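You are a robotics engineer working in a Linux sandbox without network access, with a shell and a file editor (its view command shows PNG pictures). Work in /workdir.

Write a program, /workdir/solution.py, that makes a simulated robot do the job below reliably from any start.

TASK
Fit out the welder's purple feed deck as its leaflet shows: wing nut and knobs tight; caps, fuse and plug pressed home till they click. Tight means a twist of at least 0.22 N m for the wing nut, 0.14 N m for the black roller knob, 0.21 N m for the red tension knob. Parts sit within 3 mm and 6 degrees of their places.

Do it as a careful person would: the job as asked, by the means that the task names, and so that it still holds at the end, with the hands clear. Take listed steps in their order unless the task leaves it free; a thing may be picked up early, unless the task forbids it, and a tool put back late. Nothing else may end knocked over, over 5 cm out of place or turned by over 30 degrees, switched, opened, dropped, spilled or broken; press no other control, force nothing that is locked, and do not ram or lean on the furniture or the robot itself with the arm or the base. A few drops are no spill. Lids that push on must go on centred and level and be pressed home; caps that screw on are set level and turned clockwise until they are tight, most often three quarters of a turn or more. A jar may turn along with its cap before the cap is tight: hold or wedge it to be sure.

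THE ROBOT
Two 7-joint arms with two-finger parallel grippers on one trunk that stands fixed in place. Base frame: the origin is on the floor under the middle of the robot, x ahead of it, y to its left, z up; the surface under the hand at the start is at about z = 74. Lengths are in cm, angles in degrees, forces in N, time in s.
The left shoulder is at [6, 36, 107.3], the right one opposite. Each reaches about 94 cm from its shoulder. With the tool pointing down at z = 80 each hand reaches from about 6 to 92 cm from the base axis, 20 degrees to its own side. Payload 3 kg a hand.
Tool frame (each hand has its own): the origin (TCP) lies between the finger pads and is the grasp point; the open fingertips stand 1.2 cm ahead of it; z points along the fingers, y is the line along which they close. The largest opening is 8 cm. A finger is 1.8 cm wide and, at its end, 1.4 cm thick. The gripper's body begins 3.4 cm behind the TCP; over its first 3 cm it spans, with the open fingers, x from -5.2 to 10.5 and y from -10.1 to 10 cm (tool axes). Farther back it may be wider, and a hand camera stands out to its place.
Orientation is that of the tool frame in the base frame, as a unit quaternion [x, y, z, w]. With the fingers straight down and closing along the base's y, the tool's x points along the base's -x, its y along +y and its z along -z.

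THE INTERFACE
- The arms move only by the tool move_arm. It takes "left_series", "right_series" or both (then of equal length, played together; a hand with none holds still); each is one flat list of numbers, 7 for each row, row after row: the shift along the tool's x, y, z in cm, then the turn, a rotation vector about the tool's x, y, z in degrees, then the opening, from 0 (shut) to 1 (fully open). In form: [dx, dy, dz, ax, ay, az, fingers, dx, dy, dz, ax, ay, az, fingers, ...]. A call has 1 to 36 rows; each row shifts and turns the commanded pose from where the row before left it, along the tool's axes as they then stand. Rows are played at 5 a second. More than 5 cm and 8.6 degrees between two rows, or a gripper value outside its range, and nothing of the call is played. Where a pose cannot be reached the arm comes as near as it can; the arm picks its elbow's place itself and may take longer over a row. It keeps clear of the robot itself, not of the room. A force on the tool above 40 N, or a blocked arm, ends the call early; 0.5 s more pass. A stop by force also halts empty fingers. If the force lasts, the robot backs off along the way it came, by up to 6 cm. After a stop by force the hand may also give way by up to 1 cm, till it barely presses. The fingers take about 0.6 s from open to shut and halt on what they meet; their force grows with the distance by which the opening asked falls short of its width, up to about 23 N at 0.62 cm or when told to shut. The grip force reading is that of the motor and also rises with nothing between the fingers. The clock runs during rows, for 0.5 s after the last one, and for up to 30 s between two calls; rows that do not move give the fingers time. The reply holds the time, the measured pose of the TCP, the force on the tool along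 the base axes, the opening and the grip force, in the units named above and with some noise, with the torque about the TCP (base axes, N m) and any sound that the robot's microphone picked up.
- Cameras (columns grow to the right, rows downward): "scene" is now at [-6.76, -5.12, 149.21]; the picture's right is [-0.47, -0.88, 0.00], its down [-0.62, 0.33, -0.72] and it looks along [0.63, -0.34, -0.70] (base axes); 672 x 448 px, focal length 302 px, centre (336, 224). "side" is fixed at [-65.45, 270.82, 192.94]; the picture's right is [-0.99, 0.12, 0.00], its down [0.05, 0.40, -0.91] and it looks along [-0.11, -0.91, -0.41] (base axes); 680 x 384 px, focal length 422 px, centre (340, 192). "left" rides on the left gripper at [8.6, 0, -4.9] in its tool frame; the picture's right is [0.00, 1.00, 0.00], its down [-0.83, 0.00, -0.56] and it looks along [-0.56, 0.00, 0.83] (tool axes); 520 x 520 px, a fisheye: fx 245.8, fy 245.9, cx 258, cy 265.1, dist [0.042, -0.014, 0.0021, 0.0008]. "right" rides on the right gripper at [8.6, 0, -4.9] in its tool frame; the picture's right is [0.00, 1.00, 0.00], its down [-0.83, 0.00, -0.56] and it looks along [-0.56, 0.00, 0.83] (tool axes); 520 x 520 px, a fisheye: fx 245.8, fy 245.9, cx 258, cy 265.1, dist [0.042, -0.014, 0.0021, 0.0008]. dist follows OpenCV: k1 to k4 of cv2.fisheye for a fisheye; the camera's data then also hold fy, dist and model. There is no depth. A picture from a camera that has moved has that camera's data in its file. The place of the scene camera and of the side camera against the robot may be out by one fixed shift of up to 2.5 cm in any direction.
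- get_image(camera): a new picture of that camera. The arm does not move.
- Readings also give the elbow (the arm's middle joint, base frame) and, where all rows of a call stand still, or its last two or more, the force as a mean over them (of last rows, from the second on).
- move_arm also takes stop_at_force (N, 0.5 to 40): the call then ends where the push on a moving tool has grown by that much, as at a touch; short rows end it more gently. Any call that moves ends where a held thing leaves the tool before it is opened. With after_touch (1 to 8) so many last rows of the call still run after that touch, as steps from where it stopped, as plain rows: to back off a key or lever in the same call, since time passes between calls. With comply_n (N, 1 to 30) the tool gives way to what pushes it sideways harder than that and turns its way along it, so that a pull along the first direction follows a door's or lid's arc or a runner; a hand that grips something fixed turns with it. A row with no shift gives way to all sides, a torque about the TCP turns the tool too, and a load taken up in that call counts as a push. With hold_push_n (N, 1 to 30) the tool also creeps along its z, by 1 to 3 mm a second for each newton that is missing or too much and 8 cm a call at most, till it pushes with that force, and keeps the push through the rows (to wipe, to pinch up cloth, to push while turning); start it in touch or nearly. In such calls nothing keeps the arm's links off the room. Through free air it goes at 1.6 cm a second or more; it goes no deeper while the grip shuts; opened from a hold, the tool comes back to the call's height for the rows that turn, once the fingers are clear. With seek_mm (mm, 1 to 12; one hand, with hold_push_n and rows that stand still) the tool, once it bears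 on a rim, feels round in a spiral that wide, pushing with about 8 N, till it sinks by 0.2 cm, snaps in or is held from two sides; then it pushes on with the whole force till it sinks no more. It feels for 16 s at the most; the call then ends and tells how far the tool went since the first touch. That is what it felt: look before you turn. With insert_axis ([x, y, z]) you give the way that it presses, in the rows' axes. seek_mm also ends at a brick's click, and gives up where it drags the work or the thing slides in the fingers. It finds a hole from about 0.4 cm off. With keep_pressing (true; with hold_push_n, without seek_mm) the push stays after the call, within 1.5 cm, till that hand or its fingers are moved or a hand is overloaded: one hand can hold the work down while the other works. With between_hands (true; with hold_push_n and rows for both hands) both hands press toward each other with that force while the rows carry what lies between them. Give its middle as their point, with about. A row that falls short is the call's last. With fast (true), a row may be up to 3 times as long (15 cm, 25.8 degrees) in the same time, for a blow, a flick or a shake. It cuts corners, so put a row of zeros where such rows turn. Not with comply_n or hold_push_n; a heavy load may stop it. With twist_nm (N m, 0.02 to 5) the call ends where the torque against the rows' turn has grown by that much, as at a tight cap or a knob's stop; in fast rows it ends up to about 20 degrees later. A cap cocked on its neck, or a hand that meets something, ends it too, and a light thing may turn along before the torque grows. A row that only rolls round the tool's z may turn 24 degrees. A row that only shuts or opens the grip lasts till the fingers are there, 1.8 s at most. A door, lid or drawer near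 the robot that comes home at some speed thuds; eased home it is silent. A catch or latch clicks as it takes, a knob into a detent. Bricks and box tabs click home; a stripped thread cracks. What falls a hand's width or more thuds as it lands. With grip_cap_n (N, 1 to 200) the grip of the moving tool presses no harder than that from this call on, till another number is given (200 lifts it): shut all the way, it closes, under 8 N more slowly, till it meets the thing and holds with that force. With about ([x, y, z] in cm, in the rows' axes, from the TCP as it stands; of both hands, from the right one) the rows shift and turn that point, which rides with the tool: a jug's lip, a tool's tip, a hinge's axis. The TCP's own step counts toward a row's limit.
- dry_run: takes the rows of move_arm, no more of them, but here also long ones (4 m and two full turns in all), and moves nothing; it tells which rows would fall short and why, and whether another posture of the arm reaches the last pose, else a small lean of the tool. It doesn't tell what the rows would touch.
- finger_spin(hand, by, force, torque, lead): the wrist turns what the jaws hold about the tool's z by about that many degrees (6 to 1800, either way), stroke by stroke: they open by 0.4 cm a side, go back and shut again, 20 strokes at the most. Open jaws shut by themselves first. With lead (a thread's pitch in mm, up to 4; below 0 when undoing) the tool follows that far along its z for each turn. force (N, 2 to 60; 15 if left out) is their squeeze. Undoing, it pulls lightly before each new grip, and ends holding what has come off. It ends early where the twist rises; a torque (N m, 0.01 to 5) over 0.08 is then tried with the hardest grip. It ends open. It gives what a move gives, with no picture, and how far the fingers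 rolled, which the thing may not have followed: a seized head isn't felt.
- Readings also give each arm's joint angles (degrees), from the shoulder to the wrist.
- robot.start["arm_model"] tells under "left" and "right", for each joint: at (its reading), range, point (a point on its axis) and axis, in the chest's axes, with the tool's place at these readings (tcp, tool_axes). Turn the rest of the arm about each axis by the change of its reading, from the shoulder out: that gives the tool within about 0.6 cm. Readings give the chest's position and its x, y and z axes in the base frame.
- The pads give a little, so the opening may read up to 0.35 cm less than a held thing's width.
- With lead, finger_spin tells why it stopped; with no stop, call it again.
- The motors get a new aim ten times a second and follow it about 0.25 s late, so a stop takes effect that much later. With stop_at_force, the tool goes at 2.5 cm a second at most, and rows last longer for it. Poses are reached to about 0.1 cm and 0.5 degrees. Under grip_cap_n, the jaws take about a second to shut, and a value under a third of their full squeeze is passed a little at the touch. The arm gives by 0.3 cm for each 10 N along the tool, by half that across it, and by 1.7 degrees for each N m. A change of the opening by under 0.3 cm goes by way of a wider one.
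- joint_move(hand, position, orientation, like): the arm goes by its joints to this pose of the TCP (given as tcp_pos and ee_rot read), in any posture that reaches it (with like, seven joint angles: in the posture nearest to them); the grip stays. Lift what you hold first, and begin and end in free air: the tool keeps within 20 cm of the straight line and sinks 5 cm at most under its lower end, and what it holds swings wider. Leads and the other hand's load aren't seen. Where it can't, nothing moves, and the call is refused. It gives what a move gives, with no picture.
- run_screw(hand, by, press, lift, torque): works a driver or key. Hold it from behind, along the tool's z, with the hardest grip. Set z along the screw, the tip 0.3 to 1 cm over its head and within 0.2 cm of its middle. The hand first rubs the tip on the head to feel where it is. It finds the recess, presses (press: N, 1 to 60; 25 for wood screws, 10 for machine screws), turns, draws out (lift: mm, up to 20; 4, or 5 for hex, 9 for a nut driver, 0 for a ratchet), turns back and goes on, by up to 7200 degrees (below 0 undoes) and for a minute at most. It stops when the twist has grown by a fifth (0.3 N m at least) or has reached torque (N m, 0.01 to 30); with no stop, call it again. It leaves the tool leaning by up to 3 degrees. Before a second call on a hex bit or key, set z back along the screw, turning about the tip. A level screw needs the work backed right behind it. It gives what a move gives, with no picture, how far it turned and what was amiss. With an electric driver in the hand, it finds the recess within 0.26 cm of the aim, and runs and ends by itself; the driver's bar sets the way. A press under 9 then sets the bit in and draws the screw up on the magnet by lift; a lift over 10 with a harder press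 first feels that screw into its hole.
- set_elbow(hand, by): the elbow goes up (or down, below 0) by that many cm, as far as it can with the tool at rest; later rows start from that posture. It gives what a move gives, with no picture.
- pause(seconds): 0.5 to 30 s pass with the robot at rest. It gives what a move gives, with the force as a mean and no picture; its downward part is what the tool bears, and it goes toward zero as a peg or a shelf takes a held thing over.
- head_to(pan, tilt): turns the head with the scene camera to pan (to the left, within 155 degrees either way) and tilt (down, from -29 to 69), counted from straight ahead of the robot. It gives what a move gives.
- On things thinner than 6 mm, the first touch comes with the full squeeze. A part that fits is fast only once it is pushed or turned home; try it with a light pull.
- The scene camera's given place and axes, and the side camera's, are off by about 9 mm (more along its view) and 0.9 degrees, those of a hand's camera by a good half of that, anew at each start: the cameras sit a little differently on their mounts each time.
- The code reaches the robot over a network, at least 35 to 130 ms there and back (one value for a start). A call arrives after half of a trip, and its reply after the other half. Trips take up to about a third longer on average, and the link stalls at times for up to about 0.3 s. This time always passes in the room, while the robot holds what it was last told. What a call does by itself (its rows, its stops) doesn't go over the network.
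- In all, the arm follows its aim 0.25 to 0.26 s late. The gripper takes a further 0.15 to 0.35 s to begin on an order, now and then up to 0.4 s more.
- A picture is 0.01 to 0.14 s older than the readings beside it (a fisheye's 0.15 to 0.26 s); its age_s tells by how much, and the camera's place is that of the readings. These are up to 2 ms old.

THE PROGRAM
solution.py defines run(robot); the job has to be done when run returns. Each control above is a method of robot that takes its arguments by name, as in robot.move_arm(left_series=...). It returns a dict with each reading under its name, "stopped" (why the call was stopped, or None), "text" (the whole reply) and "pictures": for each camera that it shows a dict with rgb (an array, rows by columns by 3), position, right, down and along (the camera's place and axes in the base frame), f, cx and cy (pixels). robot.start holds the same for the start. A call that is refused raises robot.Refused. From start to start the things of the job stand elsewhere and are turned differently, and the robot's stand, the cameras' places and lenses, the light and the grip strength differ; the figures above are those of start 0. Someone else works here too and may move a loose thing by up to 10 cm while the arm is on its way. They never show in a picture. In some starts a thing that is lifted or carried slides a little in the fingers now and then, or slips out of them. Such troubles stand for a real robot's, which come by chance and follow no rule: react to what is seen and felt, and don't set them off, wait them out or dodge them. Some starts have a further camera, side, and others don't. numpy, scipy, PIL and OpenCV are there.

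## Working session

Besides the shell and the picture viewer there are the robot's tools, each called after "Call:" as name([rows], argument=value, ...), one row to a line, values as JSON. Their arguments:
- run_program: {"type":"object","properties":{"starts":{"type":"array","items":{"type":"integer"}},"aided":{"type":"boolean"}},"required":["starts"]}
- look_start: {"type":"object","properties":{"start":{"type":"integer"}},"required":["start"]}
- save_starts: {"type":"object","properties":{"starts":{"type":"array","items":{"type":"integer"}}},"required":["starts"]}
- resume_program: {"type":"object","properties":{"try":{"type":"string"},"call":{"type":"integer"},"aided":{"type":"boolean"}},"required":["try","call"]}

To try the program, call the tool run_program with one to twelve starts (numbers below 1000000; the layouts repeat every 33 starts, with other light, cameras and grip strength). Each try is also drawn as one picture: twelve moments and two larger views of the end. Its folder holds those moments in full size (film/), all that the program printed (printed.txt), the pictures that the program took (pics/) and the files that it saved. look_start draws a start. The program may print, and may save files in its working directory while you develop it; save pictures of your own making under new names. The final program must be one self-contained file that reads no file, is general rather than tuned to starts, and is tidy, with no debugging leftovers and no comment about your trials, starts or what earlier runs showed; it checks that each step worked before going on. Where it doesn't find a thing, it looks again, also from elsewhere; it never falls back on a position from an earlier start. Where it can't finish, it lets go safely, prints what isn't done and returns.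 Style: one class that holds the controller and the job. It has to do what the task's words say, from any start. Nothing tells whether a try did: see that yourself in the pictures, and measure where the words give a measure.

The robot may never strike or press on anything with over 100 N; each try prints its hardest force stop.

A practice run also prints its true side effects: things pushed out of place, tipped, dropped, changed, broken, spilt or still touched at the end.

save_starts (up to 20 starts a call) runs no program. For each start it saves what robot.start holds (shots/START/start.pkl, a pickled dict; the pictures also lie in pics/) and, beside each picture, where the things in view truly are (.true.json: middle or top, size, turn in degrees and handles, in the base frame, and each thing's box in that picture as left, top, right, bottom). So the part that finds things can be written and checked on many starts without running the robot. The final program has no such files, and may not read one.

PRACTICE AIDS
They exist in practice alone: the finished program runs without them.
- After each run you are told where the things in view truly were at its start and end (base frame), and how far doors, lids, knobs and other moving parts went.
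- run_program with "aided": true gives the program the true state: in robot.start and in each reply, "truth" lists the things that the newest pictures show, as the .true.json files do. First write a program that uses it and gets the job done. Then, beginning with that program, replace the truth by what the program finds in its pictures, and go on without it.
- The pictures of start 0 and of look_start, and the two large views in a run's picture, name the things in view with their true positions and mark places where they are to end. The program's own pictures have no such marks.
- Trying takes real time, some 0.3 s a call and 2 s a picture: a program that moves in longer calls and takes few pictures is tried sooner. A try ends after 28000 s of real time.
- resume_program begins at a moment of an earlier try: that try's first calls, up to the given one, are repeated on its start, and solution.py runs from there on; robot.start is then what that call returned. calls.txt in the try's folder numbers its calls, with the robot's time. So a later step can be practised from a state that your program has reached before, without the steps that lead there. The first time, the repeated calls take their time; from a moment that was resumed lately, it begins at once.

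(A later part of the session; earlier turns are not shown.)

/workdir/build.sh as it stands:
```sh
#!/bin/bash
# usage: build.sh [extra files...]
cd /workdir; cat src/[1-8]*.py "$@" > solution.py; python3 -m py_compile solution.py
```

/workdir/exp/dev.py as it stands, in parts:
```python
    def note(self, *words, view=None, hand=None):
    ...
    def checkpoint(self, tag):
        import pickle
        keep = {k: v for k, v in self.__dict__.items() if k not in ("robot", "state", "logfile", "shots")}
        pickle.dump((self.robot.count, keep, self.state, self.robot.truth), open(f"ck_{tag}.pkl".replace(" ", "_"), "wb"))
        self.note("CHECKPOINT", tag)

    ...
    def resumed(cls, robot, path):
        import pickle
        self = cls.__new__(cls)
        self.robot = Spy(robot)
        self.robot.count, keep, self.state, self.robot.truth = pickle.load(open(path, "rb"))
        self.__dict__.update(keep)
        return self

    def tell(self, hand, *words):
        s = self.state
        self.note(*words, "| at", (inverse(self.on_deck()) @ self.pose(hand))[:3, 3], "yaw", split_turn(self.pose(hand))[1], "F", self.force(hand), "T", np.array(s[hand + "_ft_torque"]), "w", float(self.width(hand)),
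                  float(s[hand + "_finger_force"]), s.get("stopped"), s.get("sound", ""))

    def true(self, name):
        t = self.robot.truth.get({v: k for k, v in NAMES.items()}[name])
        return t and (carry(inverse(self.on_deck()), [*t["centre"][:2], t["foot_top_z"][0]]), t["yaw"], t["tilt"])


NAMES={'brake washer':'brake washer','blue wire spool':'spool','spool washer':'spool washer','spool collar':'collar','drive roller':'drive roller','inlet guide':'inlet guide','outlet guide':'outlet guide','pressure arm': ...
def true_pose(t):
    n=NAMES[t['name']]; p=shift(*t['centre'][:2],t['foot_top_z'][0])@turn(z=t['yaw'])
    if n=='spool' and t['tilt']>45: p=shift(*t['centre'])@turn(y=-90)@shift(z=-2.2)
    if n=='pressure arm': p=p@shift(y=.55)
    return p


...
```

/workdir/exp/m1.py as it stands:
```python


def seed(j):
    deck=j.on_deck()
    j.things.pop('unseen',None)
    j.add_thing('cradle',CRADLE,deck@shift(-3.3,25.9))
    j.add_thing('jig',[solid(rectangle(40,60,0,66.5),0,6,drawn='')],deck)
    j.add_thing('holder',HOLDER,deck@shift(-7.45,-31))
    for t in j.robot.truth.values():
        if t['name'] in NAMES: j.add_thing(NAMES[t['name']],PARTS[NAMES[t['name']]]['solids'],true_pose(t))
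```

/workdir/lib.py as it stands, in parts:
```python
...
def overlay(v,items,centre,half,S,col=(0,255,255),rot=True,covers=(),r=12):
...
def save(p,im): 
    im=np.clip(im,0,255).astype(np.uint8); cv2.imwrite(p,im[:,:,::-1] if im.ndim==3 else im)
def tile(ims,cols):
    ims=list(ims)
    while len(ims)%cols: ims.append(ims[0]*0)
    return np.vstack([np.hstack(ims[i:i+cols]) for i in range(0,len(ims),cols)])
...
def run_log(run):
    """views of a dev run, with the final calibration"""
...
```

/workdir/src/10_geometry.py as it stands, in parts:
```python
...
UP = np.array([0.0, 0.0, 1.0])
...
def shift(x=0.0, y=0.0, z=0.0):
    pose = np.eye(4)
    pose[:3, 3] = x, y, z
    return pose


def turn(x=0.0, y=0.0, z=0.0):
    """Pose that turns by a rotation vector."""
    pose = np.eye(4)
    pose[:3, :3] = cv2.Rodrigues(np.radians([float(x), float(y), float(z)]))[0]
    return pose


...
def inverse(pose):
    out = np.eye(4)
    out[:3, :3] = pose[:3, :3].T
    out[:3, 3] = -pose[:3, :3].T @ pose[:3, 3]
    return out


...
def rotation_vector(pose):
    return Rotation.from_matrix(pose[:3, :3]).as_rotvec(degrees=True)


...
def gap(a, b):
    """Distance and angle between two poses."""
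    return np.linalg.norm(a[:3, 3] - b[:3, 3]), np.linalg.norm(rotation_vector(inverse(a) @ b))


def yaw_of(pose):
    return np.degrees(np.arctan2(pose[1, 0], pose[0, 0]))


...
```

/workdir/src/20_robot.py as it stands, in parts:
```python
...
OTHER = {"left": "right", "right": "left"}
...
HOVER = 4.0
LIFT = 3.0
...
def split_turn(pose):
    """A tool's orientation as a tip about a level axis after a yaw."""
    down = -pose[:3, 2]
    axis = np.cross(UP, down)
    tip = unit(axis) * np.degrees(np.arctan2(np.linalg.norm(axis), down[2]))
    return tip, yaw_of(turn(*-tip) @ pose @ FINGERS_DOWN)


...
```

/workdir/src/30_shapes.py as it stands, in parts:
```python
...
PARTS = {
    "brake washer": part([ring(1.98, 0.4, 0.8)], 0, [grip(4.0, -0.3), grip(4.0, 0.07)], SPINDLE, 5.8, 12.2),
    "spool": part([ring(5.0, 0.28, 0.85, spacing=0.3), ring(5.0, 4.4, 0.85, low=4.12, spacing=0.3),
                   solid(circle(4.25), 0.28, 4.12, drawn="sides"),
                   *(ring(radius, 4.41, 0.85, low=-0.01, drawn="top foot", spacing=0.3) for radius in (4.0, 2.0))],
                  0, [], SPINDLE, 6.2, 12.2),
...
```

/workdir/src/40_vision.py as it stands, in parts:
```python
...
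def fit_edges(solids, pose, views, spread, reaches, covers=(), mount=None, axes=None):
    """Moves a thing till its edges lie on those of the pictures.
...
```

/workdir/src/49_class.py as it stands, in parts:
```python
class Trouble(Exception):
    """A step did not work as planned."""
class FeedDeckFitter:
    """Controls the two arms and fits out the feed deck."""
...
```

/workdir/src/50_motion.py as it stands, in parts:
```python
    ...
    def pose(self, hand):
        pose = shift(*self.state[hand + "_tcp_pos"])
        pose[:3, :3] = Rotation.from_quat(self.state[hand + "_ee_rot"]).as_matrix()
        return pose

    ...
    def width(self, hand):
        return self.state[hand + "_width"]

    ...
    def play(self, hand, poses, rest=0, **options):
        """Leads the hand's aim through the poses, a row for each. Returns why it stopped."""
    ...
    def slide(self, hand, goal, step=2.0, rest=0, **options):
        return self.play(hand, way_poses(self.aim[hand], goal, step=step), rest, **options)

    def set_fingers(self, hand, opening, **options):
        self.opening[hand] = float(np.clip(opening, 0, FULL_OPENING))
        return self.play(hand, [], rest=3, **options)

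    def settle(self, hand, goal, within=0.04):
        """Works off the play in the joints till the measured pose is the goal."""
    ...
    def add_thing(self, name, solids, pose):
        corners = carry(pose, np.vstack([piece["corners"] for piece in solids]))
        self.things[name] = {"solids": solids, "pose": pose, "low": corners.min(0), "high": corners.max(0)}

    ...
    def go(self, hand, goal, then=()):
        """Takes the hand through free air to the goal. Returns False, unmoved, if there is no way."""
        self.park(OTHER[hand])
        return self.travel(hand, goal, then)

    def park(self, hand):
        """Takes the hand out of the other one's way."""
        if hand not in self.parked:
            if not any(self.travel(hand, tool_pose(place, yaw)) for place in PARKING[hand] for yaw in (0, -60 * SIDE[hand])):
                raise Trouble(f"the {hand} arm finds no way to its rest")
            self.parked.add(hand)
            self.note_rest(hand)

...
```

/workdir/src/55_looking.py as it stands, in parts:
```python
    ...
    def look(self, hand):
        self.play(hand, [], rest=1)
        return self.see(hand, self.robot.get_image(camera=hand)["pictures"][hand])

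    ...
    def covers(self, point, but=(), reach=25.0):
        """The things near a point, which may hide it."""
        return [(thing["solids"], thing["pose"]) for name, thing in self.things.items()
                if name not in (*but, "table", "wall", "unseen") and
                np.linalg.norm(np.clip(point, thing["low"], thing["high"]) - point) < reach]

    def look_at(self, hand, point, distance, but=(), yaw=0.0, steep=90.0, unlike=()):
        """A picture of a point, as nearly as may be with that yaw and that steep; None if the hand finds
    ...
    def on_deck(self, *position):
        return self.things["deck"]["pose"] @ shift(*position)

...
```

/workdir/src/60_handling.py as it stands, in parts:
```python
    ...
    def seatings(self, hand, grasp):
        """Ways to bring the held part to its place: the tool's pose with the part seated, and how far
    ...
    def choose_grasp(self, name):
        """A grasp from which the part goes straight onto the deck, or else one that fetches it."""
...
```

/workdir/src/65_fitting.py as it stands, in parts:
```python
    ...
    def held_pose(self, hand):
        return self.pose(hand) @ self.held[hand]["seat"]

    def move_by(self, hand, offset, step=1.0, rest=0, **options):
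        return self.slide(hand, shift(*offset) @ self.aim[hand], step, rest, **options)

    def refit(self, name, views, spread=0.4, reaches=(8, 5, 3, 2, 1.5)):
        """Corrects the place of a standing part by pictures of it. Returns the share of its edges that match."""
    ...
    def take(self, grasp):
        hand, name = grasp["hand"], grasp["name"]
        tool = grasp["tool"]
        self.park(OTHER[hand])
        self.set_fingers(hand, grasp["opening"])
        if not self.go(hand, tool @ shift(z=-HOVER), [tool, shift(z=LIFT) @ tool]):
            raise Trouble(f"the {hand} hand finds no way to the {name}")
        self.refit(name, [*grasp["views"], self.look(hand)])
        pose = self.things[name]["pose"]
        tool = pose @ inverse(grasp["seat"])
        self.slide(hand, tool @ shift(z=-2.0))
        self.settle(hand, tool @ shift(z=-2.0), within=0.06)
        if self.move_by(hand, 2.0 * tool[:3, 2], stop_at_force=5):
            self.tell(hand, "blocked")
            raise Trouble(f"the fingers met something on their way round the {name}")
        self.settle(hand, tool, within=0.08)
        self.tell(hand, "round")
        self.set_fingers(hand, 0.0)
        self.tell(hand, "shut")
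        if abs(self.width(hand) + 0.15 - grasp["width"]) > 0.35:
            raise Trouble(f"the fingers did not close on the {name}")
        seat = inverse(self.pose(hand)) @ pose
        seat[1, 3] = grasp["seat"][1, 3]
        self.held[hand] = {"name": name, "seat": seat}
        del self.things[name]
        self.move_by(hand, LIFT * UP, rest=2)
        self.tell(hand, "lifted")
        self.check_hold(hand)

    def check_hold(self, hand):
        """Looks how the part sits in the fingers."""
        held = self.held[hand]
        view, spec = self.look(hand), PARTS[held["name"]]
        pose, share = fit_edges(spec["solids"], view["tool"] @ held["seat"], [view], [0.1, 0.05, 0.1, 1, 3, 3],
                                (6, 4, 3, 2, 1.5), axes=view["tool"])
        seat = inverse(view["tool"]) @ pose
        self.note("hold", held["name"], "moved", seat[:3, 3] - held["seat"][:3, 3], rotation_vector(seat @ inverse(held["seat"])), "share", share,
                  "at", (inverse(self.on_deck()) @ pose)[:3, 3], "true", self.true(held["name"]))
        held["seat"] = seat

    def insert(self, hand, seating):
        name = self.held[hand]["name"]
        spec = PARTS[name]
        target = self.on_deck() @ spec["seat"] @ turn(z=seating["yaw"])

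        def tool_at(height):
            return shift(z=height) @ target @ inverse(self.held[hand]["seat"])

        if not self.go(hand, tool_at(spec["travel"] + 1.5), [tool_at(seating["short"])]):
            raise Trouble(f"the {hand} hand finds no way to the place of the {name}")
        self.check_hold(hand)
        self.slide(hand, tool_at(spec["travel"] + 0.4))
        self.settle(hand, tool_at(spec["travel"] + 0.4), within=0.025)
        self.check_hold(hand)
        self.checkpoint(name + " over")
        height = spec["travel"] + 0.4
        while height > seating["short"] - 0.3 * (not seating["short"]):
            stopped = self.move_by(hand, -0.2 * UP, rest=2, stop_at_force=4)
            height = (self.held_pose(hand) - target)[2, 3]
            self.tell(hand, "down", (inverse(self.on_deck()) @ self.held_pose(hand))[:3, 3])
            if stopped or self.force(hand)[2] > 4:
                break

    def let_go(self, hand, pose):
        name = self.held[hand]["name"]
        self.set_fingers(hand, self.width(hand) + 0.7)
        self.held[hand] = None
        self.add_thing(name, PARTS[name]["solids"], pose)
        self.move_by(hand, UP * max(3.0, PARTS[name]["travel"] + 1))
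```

```bash
cd /workdir; d=$(ls -d runs/* | tail -1); echo $d; cat $d/log.txt
```

```text
runs/013_start5
[54] 86.2 picture 0 right [ 49.57 -16.12  82.45] yaw -0.11 tip 0.16
[54] 86.2 refit drive roller [-16.29   4.85  -0.04] yaw -125.99 share 0.83 true (array([-16.36,   4.89,  -0.04]), -126.0, 0)
[54] 86.2 grasp drive roller right True 0 -5.99 4.20
[58] 90.0 picture 1 right [ 43.38 -16.07  79.19] yaw -6.19 tip 0.16
[58] 90.0 refit drive roller [-16.29   4.86  -0.04] yaw -125.99 share 0.82 true (array([-16.36,   4.89,  -0.04]), -126.0, 0)
[62] 94.1 round | at [-16.28   4.92   1.3 ] yaw -5.84 F [ 1.1 -0.5 -0.8] T [ 0.   -0.01 -0.02] w 4.18 0.00 None 
[63] 95.7 shut | at [-16.31   4.87   1.31] yaw -5.84 F [-0.05  0.    0.09] T [ 0.02 -0.02 -0.01] w 2.86 43.40 None 
[64] 97.5 lifted | at [-16.24   4.78   4.27] yaw -5.84 F [ 0.14 -0.33 -0.58] T [ 0.   -0.03  0.03] w 2.86 44.40 None 
[66] 98.2 picture 2 right [ 43.52 -16.21  78.3 ] yaw -5.84 tip 0.11
[66] 98.2 hold drive roller moved [-0.11 -0.02  0.  ] [ 0.47 -1.7   0.69] share 0.77 at [-16.1    4.75   2.91] true (array([-16.36,   4.79,   2.96]), -126.0, 0)
[66] 98.2 seating 0.00 270 30.80
```

```bash
cd /workdir; cat runs/013_start5/replies.txt | cut -c1-420; head -n 22 runs/012_start5/log.txt | grep mount; rm -f v/a.png; python3 - <<'E'
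from lib import *
V,L=run_log('013_start5')
n='drive roller'; sol=PARTS[n]['solids']
p=L['shots'][1]['things'][n]
ims=[overlay(V[0],[(sol,p)],p[:3,3]+[0,0,.6],55,5),overlay(V[1],[(sol,p)],p[:3,3]+[0,0,.6],55,5)]
p=V[2]['tool']@V[2]['held']['seat']
ims.append(overlay(V[2],[(sol,p)],p[:3,3]+[0,0,.6],55,5))
save('v/a.png',tile(ims,3))
E
```

```text
[51] move_arm {'left_series': 15} left joints allow a turn about the tool's z of: [250.0, -190.0]
[52] move_arm {'right_series': 11} right joints allow a turn about the tool's z of: [140.0, -280.0]
[53] move_arm {'right_series': 1} right joints allow a turn about the tool's z of: [140.0, -280.0]
[54] get_image {'camera': 'right'} 
[55] move_arm {'right_series': 3} right joints allow a turn about the tool's z of: [140.0, -280.0]
[56] move_arm {'right_series': 3} right joints allow a turn about the tool's z of: [130.0, -290.0]
[57] move_arm {'right_series': 1} right joints allow a turn about the tool's z of: [130.0, -290.0]
[58] get_image {'camera': 'right'} 
[59] move_arm {'right_series': 2} right joints allow a turn about the tool's z of: [130.0, -290.0]
[60] move_arm {'right_series': 1} right joints allow a turn about the tool's z of: [130.0, -290.0]
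[61] move_arm {'right_series': 3, 'stop_at_force': 5} right joints allow a turn about the tool's z of: [130.0, -290.0]
[62] move_arm {'right_series': 1} right joints allow a turn about the tool's z of: [130.0, -290.0]
[63] move_arm {'right_series': 3} right joints allow a turn about the tool's z of: [130.0, -290.0]
[64] move_arm {'right_series': 6} right joints allow a turn about the tool's z of: [130.0, -290.0]
[65] move_arm {'right_series': 1} right joints allow a turn about the tool's z of: [130.0, -290.0]
[66] get_image {'camera': 'right'} 
[67] move_arm {'right_series': 13} right joints allow a turn about the tool's z of: [140.0, -220.0] stopped in row 12 (right hand): the held thing left the tool; the commanded pose is now the measured one
[0] 0.0 mount right [ 0.03 -0.08  0.06 -0.18 -0.24 -0.18] [ 58.8  -21.33  74.  ] 0.27 0.76
[4] 8.4 mount right [-0.02  0.21  0.47 -0.13  0.06 -0.2 ] [ 59.06 -21.24  74.  ] 0.11 0.81
[7] 12.8 mount right [ 0.16  0.66  0.94 -0.24  0.17 -0.07] [ 59.76 -21.    74.  ] 0.01 0.81
[10] 19.8 mount right [ 0.17  0.65  0.93 -0.24  0.15 -0.07] [ 59.75 -21.01  74.  ] -0.02 0.82
[13] 24.4 mount right [ 0.18  0.7   0.92 -0.2   0.13 -0.07] [ 59.75 -21.    74.04] -0.04 0.83
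[31] 49.1 mount left [ 0.15  0.72  0.32  0.07  0.48 -0.31] [ 59.75 -21.    74.  ] -0.04 0.85
```

View /workdir/v/a.png

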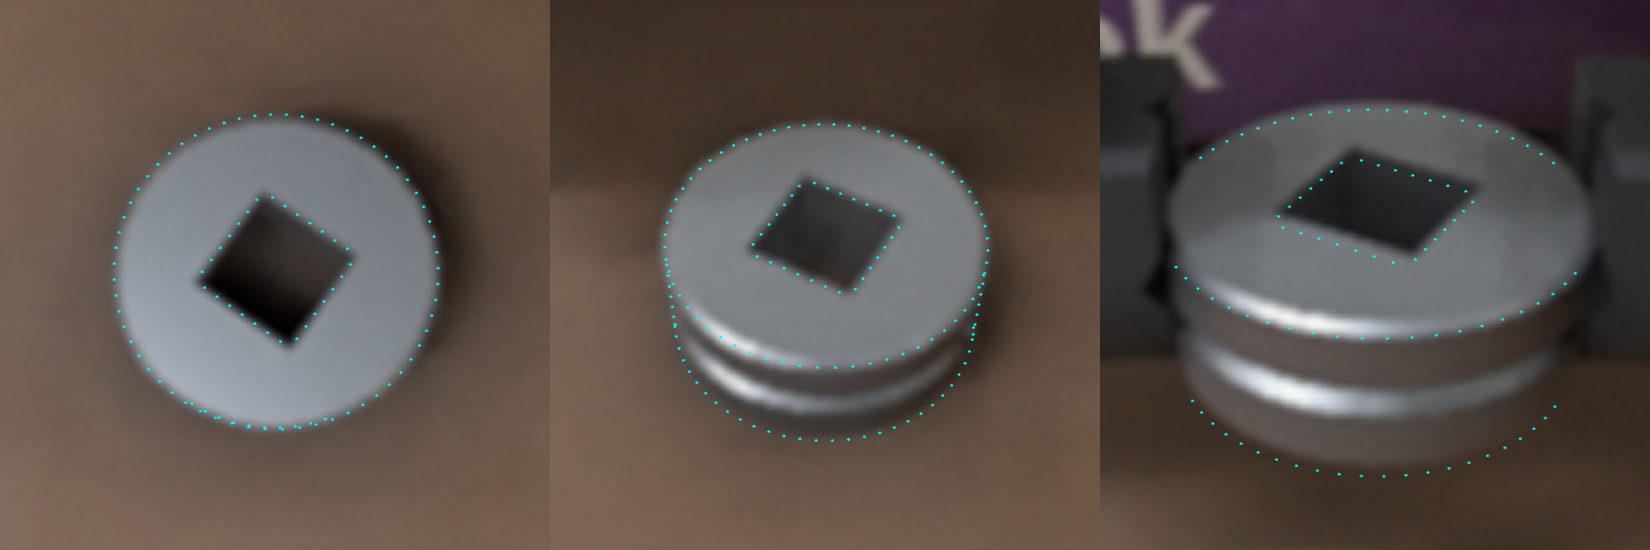

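View /workdir/runs/013_start5/film.png

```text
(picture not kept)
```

```bash
cd /workdir; ls runs/013_start5/film runs/013_start5/pics; cat runs/013_start5/calls.txt | tail -n 5
```

```text
runs/013_start5/film:
00_0s.png
01_13s.png
02_19s.png
03_30s.png
04_38s.png
05_49s.png
06_57s.png
07_68s.png
08_74s.png
09_88s.png
10_93s.png
11_101s.png

runs/013_start5/pics:
063_left.json
063_left.png
068_right.json
068_right.png
073_right.json
073_right.png
082_right.json
082_right.png
63 95.7 s move_arm
64 97.5 s move_arm
65 98.2 s move_arm
66 98.3 s get_image
67 101.4 s move_arm
```

```bash
cd /workdir; python3 - <<'E'
p='src/65_fitting.py'; s=open(p).read()
s=s.replace('''        self.tell(hand, "round")
''','''        self.tell(hand, "round")
        self.held[hand] = {"name": name, "seat": inverse(self.pose(hand)) @ pose}; self.check_hold(hand); self.held[hand] = None
''')
s=s.replace('''        del self.things[name]
''','''        del self.things[name]
        self.check_hold(hand)
''')
open(p,'w').write(s)
E
cat > exp/r1.py <<'E'


def fetch(j,name):
  for attempt in range(3):
   try:
    p=j.things[name]['pose'][:3,3]+[0,0,.5]
    v=j.look_at('right',p,13,(name,),steep=75)
    j.add_thing(name,PARTS[name]['solids'],true_pose(j.robot.truth[{v:k for k,v in NAMES.items()}[name]]))
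    j.refit(name,[v])
    g=j.choose_grasp(name); g['views']=[v]; j.note('grasp',name,g['hand'],g['direct'],g['lean'],split_turn(g['tool'])[1],g['opening'])
    j.take(g)
    g['seat']=j.held[g['hand']]['seat']
    s=next(j.seatings(g['hand'],g)); j.note('seating',s['short'],s['yaw'],split_turn(s['tool'])[1])
    j.insert(g['hand'],s)
    return g['hand'],s
   except Trouble as e:
    j.note('TROUBLE',e); j.held['right']=None; j.move_by('right',5*UP); j.set_fingers('right',8); j.look('right'); j.note('true',j.true(name))
    j.add_thing(name,PARTS[name]['solids'],true_pose(j.robot.truth[{v:k for k,v in NAMES.items()}[name]]))

def run(robot):
    j=FeedDeckFitter.resumed(robot,'/workdir/runs/012_start5/ck_surveyed.pkl')
    for name in ('drive roller','black knob'):
        hand,s=fetch(j,name)
        j.checkpoint(name+' in')
        if name=='drive roller':
            j.let_go(hand,j.held_pose(hand)); j.look(hand); j.note('true',j.true(name))
E
./build.sh exp/dev.py exp/m1.py exp/r1.py
```

```text
(no output)
```

Call:
resume_program(try="012_start5", call=50, aided=true)

```text
start 5: the program crashed; ended at 131 s after 50 calls; force stops 0; side effects: wf roller knob is still touched; picture: runs/014_start5/film.png
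truly, at the start (base frame, cm): brake washer middle [53.2, 8.5, 75.5], turned -90.0 degrees; blue wire spool middle [59.3, 4.5, 79.5], turned -90.0 degrees; spool washer middle [52.6, 0.6, 75.5], turned -88.0 degrees; spool collar middle [68.3, -1.7, 74.7], turned -123.0 degrees; drive roller middle [43.4, -16.1, 74.6], turned -126.0 degrees; inlet guide middle [32.6, -33.5, 75.6], turned -88.0 degrees; outlet guide middle [68.9, -55.3, 75.6], turned -64.0 degrees; pressure arm middle [65.3, -42.2, 75.3], turned -19.0 degrees; idler bearing middle [76.5, -47.3, 74.4], turned -135.0 degrees; wing nut middle [39.9, 8.6, 75.2], turned -148.0 degrees; black roller knob middle [38.9, -49.5, 74.9], turned 118.0 degrees; yellow bearing cap middle [45.2, -34.5, 74.6], turned -142.0 degrees; green pivot cap middle [40.0, -42.6, 74.6], turned 32.0 degrees; red tension knob middle [73.9, -34.1, 75.3], turned -177.0 degrees; orange fuse middle [87.0, -40.2, 75.3], turned 99.0 degrees; polarity plug middle [50.7, -48.2, 75.8], turned 58.0 degrees
truly, at the end (base frame, cm): brake washer middle [53.2, 8.5, 75.5], turned -90.0 degrees; blue wire spool middle [59.3, 4.5, 79.5], turned -90.0 degrees; spool washer middle [52.6, 0.6, 75.5], turned -88.0 degrees; spool collar middle [68.3, -1.7, 74.7], turned -123.0 degrees; drive roller middle [58.5, -28.5, 80.6], turned -90.0 degrees; inlet guide middle [32.6, -33.5, 75.6], turned -88.0 degrees; outlet guide middle [68.9, -55.3, 75.6], turned -64.0 degrees; pressure arm middle [65.3, -42.2, 75.3], turned -19.0 degrees; idler bearing middle [76.5, -47.3, 74.4], turned -135.0 degrees; wing nut middle [39.9, 8.6, 75.2], turned -148.0 degrees; black roller knob middle [38.9, -49.5, 77.9], turned 118.0 degrees; yellow bearing cap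 middle [45.2, -34.5, 74.6], turned -142.0 degrees; green pivot cap middle [40.0, -42.6, 74.6], turned 32.0 degrees; red tension knob middle [73.9, -34.1, 75.3], turned -177.0 degrees; orange fuse middle [87.0, -40.2, 75.3], turned 99.0 degrees; polarity plug middle [50.7, -48.2, 75.8], turned 58.0 degrees
Traceback (most recent call last):
  File "solution.py", line 1305, in run
    hand,s=fetch(j,name)
           ~~~~~^^^^^^^^
  File "solution.py", line 1295, in fetch
    s=next(j.seatings(g['hand'],g)); j.note('seating',s['short'],s['yaw'],split_turn(s['tool'])[1])
StopIteration
```

```bash
cd /workdir; d=$(ls -d runs/* | tail -1); echo $d; cat $d/log.txt | grep -v picture | cut -c1-220
```

```text
runs/014_start5
[54] 86.2 refit drive roller [-16.32   4.87  -0.04] yaw -125.88 share 0.83 true (array([-16.36,   4.89,  -0.04]), -126.0, 0)
[54] 86.2 grasp drive roller right True 0 -5.88 4.20
[58] 90.2 refit drive roller [-16.32   4.85  -0.04] yaw -125.43 share 0.81 true (array([-16.36,   4.89,  -0.04]), -126.0, 0)
[62] 94.3 round | at [-16.31   4.81   1.31] yaw -5.39 F [ 0.  -0.4  0. ] T [-0.02  0.01  0.01] w 4.21 0.20 None 
[64] 95.1 hold drive roller moved [-0.09 -0.   -0.04] [ 0.37 -1.35  0.39] share 0.71 at [-16.23   4.84   0.  ] true (array([-16.36,   4.89,  -0.04]), -126.0, 0)
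[65] 96.8 shut | at [-16.3    4.81   1.31] yaw -5.39 F [-0.36 -0.13  0.  ] T [-0.02  0.04 -0.02] w 2.87 44.30 None 
[67] 97.6 hold drive roller moved [-0.08 -0.01 -0.05] [ 0.32 -1.26  0.7 ] share 0.69 at [-16.25   4.8    0.01] true (array([-16.36,   4.79,  -0.04]), -126.0, 0)
[68] 99.5 lifted | at [-16.29   4.79   4.31] yaw -5.39 F [-0.05  0.08 -0.63] T [-0.01  0.   -0.02] w 2.87 43.60 None 
[70] 100.2 hold drive roller moved [-0.05 -0.    0.06] [ 0.21 -0.37  0.37] share 0.73 at [-16.19   4.78   2.94] true (array([-16.46,   4.79,   2.96]), -126.0, 0)
[70] 100.2 seating 0.00 270 31.07
[73] 104.4 hold drive roller moved [-0.05 -0.02 -0.  ] [ 0.   -0.21  0.95] share 0.73 at [-1.11 -7.41  8.4 ] true (array([-1.35, -7.5 ,  8.36]), -90.0, 2)
[77] 106.9 hold drive roller moved [-0.01  0.03  0.02] [-0.2   0.38  0.09] share 0.70 at [-1.2  -7.45  7.38] true (array([-1.45, -7.6 ,  7.36]), -88.0, 2)
[77] 106.9 CHECKPOINT drive roller over
[78] 108.2 down [-1.2  -7.43  7.17] | at [-1.3  -7.51  8.55] yaw 32.16 F [ 0.3   0.15 -0.41] T [0.03 0.02 0.01] w 2.87 44.10 None 
[79] 109.2 down [-1.24 -7.42  7.09] | at [-1.34 -7.5   8.47] yaw 32.16 F [-0.2  0.6  0. ] T [0.01 0.02 0.  ] w 2.87 43.90 stopped in row 2 (right hand): the force on the tool changed by as much as was asked; the commande
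[79] 109.2 CHECKPOINT drive roller in
[83] 113.2 true (array([-1.25, -7.5 ,  5.96]), -90.0, 0)
[86] 116.2 refit black knob [-20.77 -28.52  -0.04] yaw 118.00 share 0.57 true (array([-20.83, -28.51,  -0.04]), 118.0, 0)
[86] 116.2 grasp black knob right False 0 -32.00 3.20
[90] 122.7 refit black knob [-20.74 -28.55  -0.04] yaw 118.00 share 0.64 true (array([-20.83, -28.51,  -0.04]), 118.0, 0)
[92] 125.2 round | at [-20.73 -28.55   1.58] yaw -31.91 F [-0.8  0.1 -0.4] T [-0.01  0.01 -0.01] w 3.14 0.10 None 
[94] 126.0 hold black knob moved [ 0.01 -0.01 -0.04] [ 0.1  -0.09 -0.  ] share 0.56 at [-20.76 -28.55   0.01] true (array([-20.83, -28.51,  -0.04]), 118.0, 0)
[95] 127.5 shut | at [-20.73 -28.55   1.59] yaw -31.91 F [-0.03  0.08  0.23] T [0.   0.03 0.  ] w 2.55 44.10 None 
[97] 128.2 hold black knob moved [-0.01  0.01 -0.04] [-0.02  0.19  0.01] share 0.66 at [-20.72 -28.54   0.01] true (array([-20.83, -28.51,  -0.04]), 118.0, 0)
[98] 130.1 lifted | at [-20.78 -28.58   4.6 ] yaw -31.91 F [-0.1   0.08 -0.13] T [ 0.02  0.01 -0.01] w 2.55 44.50 None 
[100] 130.9 hold black knob moved [ 0.02  0.02 -0.  ] [-0.1  -0.13 -0.01] share 0.79 at [-20.79 -28.55   3.01] true (array([-20.83, -28.51,   2.96]), 118.0, 0)
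```

```bash
cd /workdir; python3 - <<'E'
p='src/65_fitting.py'; s=open(p).read()
s=s.replace('''        self.held[hand] = {"name": name, "seat": inverse(self.pose(hand)) @ pose}; self.check_hold(hand); self.held[hand] = None
''','')
s=s.replace('''        self.held[hand] = {"name": name, "seat": seat}
        del self.things[name]
        self.check_hold(hand)
''','''        self.held[hand] = {"name": name, "seat": seat, "seen": seat}
        self.held[hand]["seen"] = self.seen_in_hand(hand)[0]
        del self.things[name]
''')
a=s.index("    def check_hold"); b=s.index("    def insert")
s=s[:a]+'''    def seen_in_hand(self, hand):
        """The pose in the tool's frame that fits a new picture of the held part, and the share that matches."""
        held, view = self.held[hand], self.look(hand)
        pose, share = fit_edges(PARTS[held["name"]]["solids"], view["tool"] @ held["seen"], [view],
                                [0.08, 0.03, 0.15, 0.5, 3, 3], (8, 6, 4, 3, 2, 1.5), axes=view["tool"])
        seen = inverse(view["tool"]) @ pose
        true = self.robot.truth.get({v: k for k, v in NAMES.items()}[held["name"]])
        self.note("hold", held["name"], "moved", seen[:3, 3] - held["seen"][:3, 3], rotation_vector(seen @ inverse(held["seen"])), "share", share,
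                  "true-seat", true and (inverse(view["tool"]) @ true_pose(true))[:3, 3] - held["seat"][:3, 3], true and true["tilt"], "w", float(self.width(hand)))
        return seen, share

    def check_hold(self, hand):
        """Looks whether the part has slid in the fingers since it was last seen there."""
        held = self.held[hand]
        seen, share = self.seen_in_hand(hand)
        slid, turned = gap(seen, held["seen"])
        if slid > 0.1 or turned > 2.5:
            held["seat"] = seen @ inverse(held["seen"]) @ held["seat"]
            held["seen"] = seen

'''+s[b:]
open(p,'w').write(s)
E
cat > exp/m2.py <<'E'


BACK={v:k for k,v in NAMES.items()}
def reseed(j,name): j.add_thing(name,PARTS[name]['solids'],true_pose(j.robot.truth[BACK[name]]))
def pick(j,name):
    p=j.things[name]['pose'][:3,3]+[0,0,.5]
    v=j.look_at('right',p,13,(name,),steep=75)
    reseed(j,name)
    j.refit(name,[v])
    g=j.choose_grasp(name); g['views']=[v]; j.note('grasp',name,g['hand'],g['direct'],g['lean'],split_turn(g['tool'])[1],g['opening'])
    j.take(g)
    g['seat']=j.held[g['hand']]['seat']
    return g
def lost(j,name,e):
    j.note('TROUBLE',e); j.held['right']=None; j.move_by('right',5*UP); j.set_fingers('right',8); j.look('right'); j.note('true',j.true(name)); reseed(j,name)
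def fetch(j,name):
  for attempt in range(3):
   try:
    g=pick(j,name)
    s=next(j.seatings(g['hand'],g)); j.note('seating',s['short'],s['yaw'],split_turn(s['tool'])[1])
    j.insert(g['hand'],s)
    return g['hand'],s
   except Trouble as e: lost(j,name,e)
E
cat > exp/r1.py <<'E'

def run(robot):
    j=FeedDeckFitter.resumed(robot,'/workdir/runs/012_start5/ck_surveyed.pkl')
    for name in ('drive roller','green cap','yellow cap','black knob','inlet guide','drive roller','green cap','yellow cap'):
      try:
        g=pick(j,name); h=g['hand']; home=shift(z=-LIFT)@j.held_pose(h)
        for k in range(2):
            j.move_by(h,[0,0,6],2.0); j.move_by(h,[-5,8,0],2.); j.move_by(h,[5,-8,0],2.); j.move_by(h,[0,0,-6],2.)
            j.check_hold(h)
        j.move_by(h,-3.2*UP,stop_at_force=3); j.let_go(h,home)
      except Trouble as e: lost(j,name,e)
E
./build.sh exp/dev.py exp/m1.py exp/m2.py exp/r1.py
```

```text
(no output)
```

Call:
resume_program(try="012_start5", call=50, aided=true)

```text
start 5: the program ran to its end; ended at 392 s after 259 calls; force stops 4, the hardest at 40 N; side effects: none; picture: runs/015_start5/film.png
truly, at the start (base frame, cm): brake washer middle [53.2, 8.5, 75.5], turned -90.0 degrees; blue wire spool middle [59.3, 4.5, 79.5], turned -90.0 degrees; spool washer middle [52.6, 0.6, 75.5], turned -88.0 degrees; spool collar middle [68.3, -1.7, 74.7], turned -123.0 degrees; drive roller middle [43.4, -16.1, 74.6], turned -126.0 degrees; inlet guide middle [32.6, -33.5, 75.6], turned -88.0 degrees; outlet guide middle [68.9, -55.3, 75.6], turned -64.0 degrees; pressure arm middle [65.3, -42.2, 75.3], turned -19.0 degrees; idler bearing middle [76.5, -47.3, 74.4], turned -135.0 degrees; wing nut middle [39.9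, 8.6, 75.2], turned -148.0 degrees; black roller knob middle [38.9, -49.5, 74.9], turned 118.0 degrees; yellow bearing cap middle [45.2, -34.5, 74.6], turned -142.0 degrees; green pivot cap middle [40.0, -42.6, 74.6], turned 32.0 degrees; red tension knob middle [73.9, -34.1, 75.3], turned -177.0 degrees; orange fuse middle [87.0, -40.2, 75.3], turned 99.0 degrees; polarity plug middle [50.7, -48.2, 75.8], turned 58.0 degrees
truly, at the end (base frame, cm):
```

```bash
cd /workdir; d=$(ls -d runs/* | tail -1); echo $d; cat $d/log.txt | grep -E "hold|TROUBLE|grasp|\] [0-9.]* true" | cut -c1-220; grep -E "stopped|sound|heard" $d/replies.txt | sed 's/right joints allow[^]]*]//' | cut -c1-200
```

```text
runs/015_start5
[54] 86.2 grasp drive roller right True 0 -6.07 4.20
[64] 96.5 hold drive roller moved [-0.04  0.01 -0.03] [ 0.07 -1.25  0.05] share 0.68 true-seat [0.05 0.   0.  ] 0 w 2.87
[67] 99.2 hold drive roller moved [-0.07 -0.01  0.02] [ 0.17 -0.39  0.69] share 0.72 true-seat [ 0.06 -0.01  0.03] 0 w 2.87
[73] 107.1 hold drive roller moved [-0.    0.   -0.01] [0.01 0.05 0.02] share 0.08 true-seat [-0.1   7.57  3.06] 180 w 0.00
[79] 114.0 hold drive roller moved [0.01 0.   0.13] [ 0.   -0.93 -0.  ] share 0.21 true-seat [-0.24  7.55  3.11] 180 w 0.00
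[85] 123.3 grasp green cap right True 0 2.00 2.90
[95] 133.3 hold green cap moved [-0.07 -0.   -0.05] [ 0.02 -1.92  0.03] share 0.84 true-seat [0.08 0.04 0.  ] 1 w 1.57
[98] 135.9 hold green cap moved [-0.03 -0.01  0.01] [ 0.05 -0.11  0.17] share 0.88 true-seat [0.12 0.05 0.01] 1 w 1.57
[104] 142.8 hold green cap moved [-0.03 -0.02 -0.02] [ 0.07 -0.02  0.26] share 0.94 true-seat [ 0.15 -0.03 -0.01] 1 w 1.57
[110] 149.8 hold green cap moved [-0.03 -0.    0.02] [0.05 0.1  0.07] share 0.97 true-seat [0.11 0.03 0.02] 1 w 1.57
[116] 157.4 grasp yellow cap right True 0 -7.00 2.60
[126] 166.6 hold yellow cap moved [-0.1  -0.01 -0.11] [ 0.01 -2.6   0.07] share 1.00 true-seat [ 0.11 -0.03  0.  ] 0 w 1.29
[129] 169.2 hold yellow cap moved [-0.03 -0.   -0.  ] [-0.02 -0.61 -0.02] share 1.00 true-seat [ 0.06  0.03 -0.07] 0 w 1.29
[135] 176.1 hold yellow cap moved [-0.02 -0.    0.01] [-0.02 -0.55 -0.02] share 1.00 true-seat [ 0.   -0.04 -0.06] 0 w 1.29
[141] 183.2 hold yellow cap moved [-0.   -0.    0.15] [-0.   -0.77  0.05] share 1.00 true-seat [ 0.1  -0.05  0.12] 0 w 1.27
[148] 193.5 grasp black knob right True 0 43.00 3.80
[159] 204.4 hold black knob moved [ 0.   -0.02 -0.05] [ 0.1   0.51 -0.12] share 0.51 true-seat [ 0.05  0.01 -0.  ] 0 w 2.49
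[162] 207.1 hold black knob moved [ 0.02 -0.02 -0.01] [ 0.07  0.15 -0.09] share 0.72 true-seat [ 0.05 -0.04 -0.02] 0 w 2.49
[168] 214.6 hold black knob moved [ 0.01 -0.01 -0.01] [ 0.04  0.05 -0.04] share 0.69 true-seat [-0.01  0.   -0.03] 0 w 2.49
[174] 221.8 hold black knob moved [ 0.03 -0.01  0.2 ] [ 0.06  0.22 -0.05] share 0.68 true-seat [ 0.02 -0.04  0.19] 0 w 2.44
[180] 230.2 grasp inlet guide right True -12 92.12 2.50
[190] 244.7 hold inlet guide moved [-0.15 -0.03 -0.02] [ 0.18 -1.78  0.07] share 0.68 true-seat [0.01 0.04 0.  ] 0 w 1.21
[193] 247.4 hold inlet guide moved [-0.02 -0.05 -0.01] [ 0.2  -0.11  0.94] share 0.64 true-seat [ 0.03 -0.01 -0.04] 0 w 1.21
[199] 254.4 hold inlet guide moved [ 0.23 -0.09  0.14] [0.37 3.59 1.73] share 0.64 true-seat [-0.06 -0.04  0.41] 2 w 1.21
[205] 260.6 hold inlet guide moved [0.02 0.01 0.03] [-0.07  0.25  0.22] share 0.63 true-seat [-0.26  0.07  0.33] 3 w 1.21
[213] 277.0 grasp drive roller right True 0 -2.32 4.20
[223] 286.7 hold drive roller moved [-0.06 -0.02 -0.03] [ 0.12 -1.28  0.12] share 0.56 true-seat [ 0.08  0.03 -0.  ] 180 w 2.88
[226] 289.4 hold drive roller moved [-0.03 -0.02  0.03] [ 0.01 -0.34  0.  ] share 0.67 true-seat [ 0.09 -0.01 -0.01] 180 w 2.88
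[232] 296.2 hold drive roller moved [-0.04 -0.02  0.02] [ 0.03 -0.58  0.13] share 0.64 true-seat [ 0.14 -0.01 -0.02] 180 w 2.88
[238] 303.3 hold drive roller moved [-0.02 -0.01 -0.  ] [-0.06 -0.35 -0.2 ] share 0.68 true-seat [ 0.08 -0.03  0.02] 180 w 2.88
[244] 313.2 grasp green cap right True 0 -6.00 2.90
[254] 327.9 hold green cap moved [-0.09  0.01 -0.04] [-0.   -2.36  0.  ] share 1.00 true-seat [ 0.12 -0.03  0.  ] 0 w 1.58
[257] 330.6 hold green cap moved [-0.02  0.01 -0.  ] [-0.03 -0.05 -0.1 ] share 0.94 true-seat [0.07 0.05 3.02] 0 w 1.58
[263] 336.5 hold green cap moved [-0.01 -0.01 -0.01] [0.04 0.24 0.1 ] share 0.75 true-seat [3.78 4.58 6.45] 0 w 1.58
[269] 343.2 hold green cap moved [-0.02 -0.    0.01] [-0.    0.17  0.01] share 1.00 true-seat [3.62 4.51 6.76] 0 w 1.58
[276] 356.9 grasp yellow cap right True 0 1.00 2.60
[291] 370.4 hold yellow cap moved [-0.09 -0.   -0.08] [ 0.   -2.4   0.01] share 0.92 true-seat [ 0.08  0.09 -0.  ] 0 w 1.28
[294] 373.1 hold yellow cap moved [-0.04 -0.    0.01] [-0.   -0.75  0.02] share 0.92 true-seat [0.11 0.03 2.95] 0 w 1.28
[300] 380.1 hold yellow cap moved [-0.04 -0.01 -0.01] [ 0.01 -0.72  0.04] share 0.88 true-seat [0.08 0.21 2.94] 0 w 1.28
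[306] 386.9 hold yellow cap moved [-0.04 -0.01  0.  ] [ 0.01 -0.79  0.04] share 0.92 true-seat [ 0.06 -0.03  3.07] 0 w 1.28
[68] move_arm {'right_series': 4}  stopped in row 4 (right hand): the held thing left the tool; the commanded pose is now the measured one
[80] move_arm {'right_series': 4, 'stop_at_force': 3}  stopped in row 4 (right hand): the force on the tool changed by as much as was asked; the commanded pose now lies on the row's line, as far along
[111] move_arm {'right_series': 4, 'stop_at_force': 3}  stopped in row 4 (right hand): the force on the tool changed by as much as was asked; the commanded pose now lies on the row's line, as far alon
[142] move_arm {'right_series': 4, 'stop_at_force': 3}  stops so far: 1, the hardest at 40 N stopped in row 4 (right hand): the force on the tool passed its limit at 40 N (the readings are from after 
[166] move_arm {'right_series': 4}  the right forearm leant on something, up to 17 N stops so far: 2, the hardest at 40 N stopped in row 4 (right hand): the arm was blocked (forearm on something outsi
[172] move_arm {'right_series': 4}  the right forearm leant on something, up to 14 N stops so far: 3, the hardest at 40 N stopped in row 4 (right hand): the arm was blocked (forearm on something outsi
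[175] move_arm {'right_series': 4, 'stop_at_force': 3}  the right forearm leant on something, up to 61 N hardest press of base, trunk or arm so far: 58 N stops so far: 4, the hardest at 40 N stopped i
[206] move_arm {'right_series': 4, 'stop_at_force': 3}  hardest press of base, trunk or arm so far: 58 N stops so far: 4, the hardest at 40 N stopped in row 4 (right hand): the force on the tool chang
[239] move_arm {'right_series': 4, 'stop_at_force': 3}  hardest press of base, trunk or arm so far: 58 N stops so far: 4, the hardest at 40 N stopped in row 4 (right hand): the force on the tool chang
[260] move_arm {'right_series': 5}  hardest press of base, trunk or arm so far: 58 N stops so far: 5, the hardest at 40 N stopped in row 5 (right hand): the force on the tool passed its limit at 40 N 
[261] move_arm {'right_series': 4}  hardest press of base, trunk or arm so far: 58 N stops so far: 6, the hardest at 40 N stopped in row 3 (right hand): the force on the tool passed its limit at 40 N 
[266] move_arm {'right_series': 5}  hardest press of base, trunk or arm so far: 58 N stops so far: 7, the hardest at 40 N stopped in row 5 (right hand): the force on the tool passed its limit at 40 N 
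[307] move_arm {'right_series': 4, 'stop_at_force': 3}  hardest press of base, trunk or arm so far: 58 N stops so far: 7, the hardest at 40 N stopped in row 4 (right hand): the force on the tool chang
```

```bash
cd /workdir; cat > src/65_fitting.py <<'E'

    # ---- Taking and setting down ----

    def held_pose(self, hand):
        return self.pose(hand) @ self.held[hand]["seat"]

    def move_by(self, hand, offset, step=1.0, rest=0, **options):
        return self.slide(hand, shift(*offset) @ self.aim[hand], step, rest, **options)

    def feel(self, hand, way, force=3.0):
        """Moves slowly along the way till the hand meets something. Returns whether it did."""
        return bool(self.move_by(hand, way, step=0.13, stop_at_force=force))

    def refit(self, name, views, spread=0.4, reaches=(8, 5, 3, 2, 1.5)):
        """Corrects the place of a standing part by pictures of it. Returns the share of its edges that match."""
        spec, pose = PARTS[name], self.things[name]["pose"]
        pose, share = fit_edges(spec["solids"], pose, views, [spread, spread, 0, 0, 0, 8 * bool(spec["period"])], reaches,
                                self.covers(pose[:3, 3], but=(name,)))
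        self.note("refit", name, (inverse(self.on_deck()) @ pose)[:3, 3], "yaw", yaw_of(pose), "share", share, "true", self.true(name))
        self.add_thing(name, spec["solids"], pose)
        return share

    def take(self, grasp):
        hand, name = grasp["hand"], grasp["name"]
        tool = grasp["tool"]
        self.park(OTHER[hand])
        self.set_fingers(hand, grasp["opening"])
        if not self.go(hand, tool @ shift(z=-HOVER), [tool, shift(z=LIFT) @ tool]):
            raise Trouble(f"the {hand} hand finds no way to the {name}")
        self.refit(name, [*grasp["views"], self.look(hand)])
        pose = self.things[name]["pose"]
        tool = pose @ inverse(grasp["seat"])
        self.slide(hand, tool @ shift(z=-2.0))
        self.settle(hand, tool @ shift(z=-2.0), within=0.06)
        if self.move_by(hand, 2.0 * tool[:3, 2], step=0.25, stop_at_force=5):
            self.tell(hand, "blocked")
            raise Trouble(f"the fingers met something on their way round the {name}")
        self.settle(hand, tool, within=0.08)
        self.set_fingers(hand, 0.0)
        self.tell(hand, "shut")
        if abs(self.width(hand) + 0.12 - grasp["width"]) > 0.3:
            raise Trouble(f"the fingers did not close on the {name}")
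        seat = inverse(self.pose(hand)) @ pose
        seat[1, 3] = grasp["seat"][1, 3]
        self.held[hand] = {"name": name, "seat": seat, "seen": seat}
        self.held[hand]["seen"] = self.seen_in_hand(hand, [0.05, 0.05, 0.05, 0, 0, 0])[0]
        del self.things[name]
        if self.move_by(hand, LIFT * UP):
            raise Trouble(f"the {name} was lost in lifting it")

    def seen_in_hand(self, hand, spread):
        """The pose in the tool's frame that fits a new picture of the held part, and the share that matches."""
        held, view = self.held[hand], self.look(hand)
        pose = view["tool"] @ held["seen"]
        axes = shift(*view["tool"][:3, 3]) @ turn(z=yaw_of(view["tool"] @ turn(z=90)) - 90)
        pose, share = fit_edges(PARTS[held["name"]]["solids"], pose, [view], spread, (10, 6, 4, 3, 2, 1.5), axes=axes)
        seen = inverse(view["tool"]) @ pose
        true = self.robot.truth.get({v: k for k, v in NAMES.items()}[held["name"]])
        self.note("hold", held["name"], "moved", seen[:3, 3] - held["seen"][:3, 3], rotation_vector(seen @ inverse(held["seen"])), "share", share,
                  "true-seat", true and (inverse(view["tool"]) @ true_pose(true))[:3, 3] - held["seat"][:3, 3], true and true["tilt"], "w", float(self.width(hand)))
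        return seen, share

    def check_hold(self, hand):
        """Looks whether the part has slid in the fingers since it was last seen there."""
        held = self.held[hand]
        seen, share = self.seen_in_hand(hand, [0.01, 0.01, 0.4, 0.2, 0.7, 2 * bool(PARTS[held["name"]]["period"])])
        slid, turned = gap(seen, held["seen"])
        if slid > 0.07 or turned > 2:
            held["seat"] = seen @ inverse(held["seen"]) @ held["seat"]
            held["seen"] = seen

    def insert(self, hand, seating):
        name = self.held[hand]["name"]
        spec = PARTS[name]
        target = self.on_deck() @ spec["seat"] @ turn(z=seating["yaw"])

        def tool_at(height):
            return shift(z=height) @ target @ inverse(self.held[hand]["seat"])

        if not self.go(hand, tool_at(spec["travel"] + 1.5), [tool_at(seating["short"])]):
            raise Trouble(f"the {hand} hand finds no way to the place of the {name}")
        self.check_hold(hand)
        self.slide(hand, tool_at(spec["travel"] + 0.35), step=0.5)
        self.settle(hand, tool_at(spec["travel"] + 0.35), within=0.025)
        self.checkpoint(name + " over")
        self.tell(hand, "over", (inverse(self.on_deck()) @ self.held_pose(hand))[:3, 3])
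        touched = self.feel(hand, -UP * (spec["travel"] + 0.35 - (seating["short"] or -0.5)))
        self.play(hand, [], rest=2)
        self.tell(hand, "down", touched, (inverse(self.on_deck()) @ self.held_pose(hand))[:3, 3])

    def let_go(self, hand, pose):
        name = self.held[hand]["name"]
        self.set_fingers(hand, self.width(hand) + 0.7)
        self.held[hand] = None
        self.add_thing(name, PARTS[name]["solids"], pose)
        self.move_by(hand, UP * max(3.0, PARTS[name]["travel"] + 1))
E
python3 - <<'E'
p='/workdir/exp/m2.py'; s=open(p).read()
s=s.replace("def reseed(j,name): j.add_thing(name,PARTS[name]['solids'],true_pose(j.robot.truth[BACK[name]]))","""def reseed(j,name):
    t=j.robot.truth[BACK[name]]
    j.add_thing(name,PARTS[name]['solids'],shift(z=j.on_deck()[2,3]-74)@true_pose(t))""")
open(p,'w').write(s)
E
cat > exp/r1.py <<'E'

def screw_test(j,h,name):
    for stroke in range(4):
        for k in range(6):
            st=j.play(h,[j.aim[h]@turn(z=a) for a in (7.5,15,22.5,30)],rest=2,hold_push_n=4,twist_nm=0.3)
            j.tell(h,'turn',stroke,k)
            if st or abs(j.state[h+'_ft_torque'][2])>.25: return
        j.set_fingers(h,j.width(h)+.7); j.play(h,[j.aim[h]@turn(z=-a) for a in range(20,181,20)]); j.set_fingers(h,0)

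def run(robot):
    j=FeedDeckFitter.resumed(robot,'/workdir/runs/012_start5/ck_surveyed.pkl')
    for name in ('drive roller','black knob','inlet guide','outlet guide','pressure arm','idler bearing','green cap'):
        hand,s=fetch(j,name)
        j.checkpoint(name+' in')
        if name=='black knob': screw_test(j,hand,name)
        if name=='green cap':
            for k in range(6): j.move_by(hand,-.1*UP,rest=2); j.tell(hand,'press')
        j.let_go(hand,j.on_deck()@PARTS[name]['seat']); j.look(hand); j.note('true',j.true(name)); j.checkpoint(name+' done')
E
./build.sh exp/dev.py exp/m1.py exp/m2.py exp/r1.py
cat > show.sh <<'E'
#!/bin/bash
cd /workdir; d=$(ls -d runs/* | tail -1); [ -n "$2" ] && d=$(ls -d runs/$2*); echo $d; grep -vE "picture|CHECKPOINT${1:+|$1}" $d/log.txt | sed 's/array//g; s/stopped in row \([0-9]*\) ([a-z]* hand): \(.\{30\}\).*/STOP\1 \2/; s/  */ /g' | cut -c1-200; grep -iE "click|thud|crack|leant|limit|short|sound" $d/replies.txt | sed 's/[a-z]* joints allow[^]]*]//g' | cut -c1-260; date
E
chmod +x show.sh
```

```text
(no output)
```

Call:
resume_program(try="012_start5", call=50, aided=true)

```text
start 5: the program ran to its end; ended at 493 s after 311 calls; force stops 0; side effects: none; picture: runs/016_start5/film.png
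truly, at the start (base frame, cm): brake washer middle [53.2, 8.5, 75.5], turned -90.0 degrees; blue wire spool middle [59.3, 4.5, 79.5], turned -90.0 degrees; spool washer middle [52.6, 0.6, 75.5], turned -88.0 degrees; spool collar middle [68.3, -1.7, 74.7], turned -123.0 degrees; drive roller middle [43.4, -16.1, 74.6], turned -126.0 degrees; inlet guide middle [32.6, -33.5, 75.6], turned -88.0 degrees; outlet guide middle [68.9, -55.3, 75.6], turned -64.0 degrees; pressure arm middle [65.3, -42.2, 75.3], turned -19.0 degrees; idler bearing middle [76.5, -47.3, 74.4], turned -135.0 degrees; wing nut middle [39.9, 8.6, 75.2], turned -148.0 degrees; black roller knob middle [38.9, -49.5, 74.9], turned 118.0 degrees; yellow bearing cap middle [45.2, -34.5, 74.6], turned -142.0 degrees; green pivot cap middle [40.0, -42.6, 74.6], turned 32.0 degrees; red tension knob middle [73.9, -34.1, 75.3], turned -177.0 degrees; orange fuse middle [87.0, -40.2, 75.3], turned 99.0 degrees; polarity plug middle [50.7, -48.2, 75.8], turned 58.0 degrees
truly, at the end (base frame, cm): brake washer middle [53.2, 8.5, 75.5], turned -90.0 degrees; blue wire spool middle [59.3, 4.5, 79.5], turned -90.0 degrees; spool washer middle [52.6, 0.6, 75.5], turned -88.0 degrees; spool collar middle [68.3, -1.7, 74.7], turned -123.0 degrees; drive roller middle [58.5, -28.5, 80.6], turned -90.0 degrees; inlet guide middle [60.0, -24.5, 79.6], turned -90.0 degrees; outlet guide middle [60.0, -32.4, 79.6], turned -90.0 degrees; pressure arm middle [61.9, -28.5, 80.5], turned -90.0 degrees; idler bearing middle [61.3, -28.5, 80.6], turned -121.0 degrees; wing nut middle [39.9, 8.6, 75.2], turned -148.0 degrees; black roller knob middle [58.5, -28.4, 82.5], turned 98.0 degrees; green pivot cap middle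 [62.5, -23.4, 81.0], turned 45.0 degrees; red tension knob middle [73.9, -34.1, 75.3], turned -177.0 degrees; orange fuse middle [87.0, -40.2, 75.3], turned 99.0 degrees; polarity plug middle [50.7, -48.2, 75.8], turned 58.0 degrees; feed deck middle [59.7, -21.0, 80.6], turned -90.0 degrees
```

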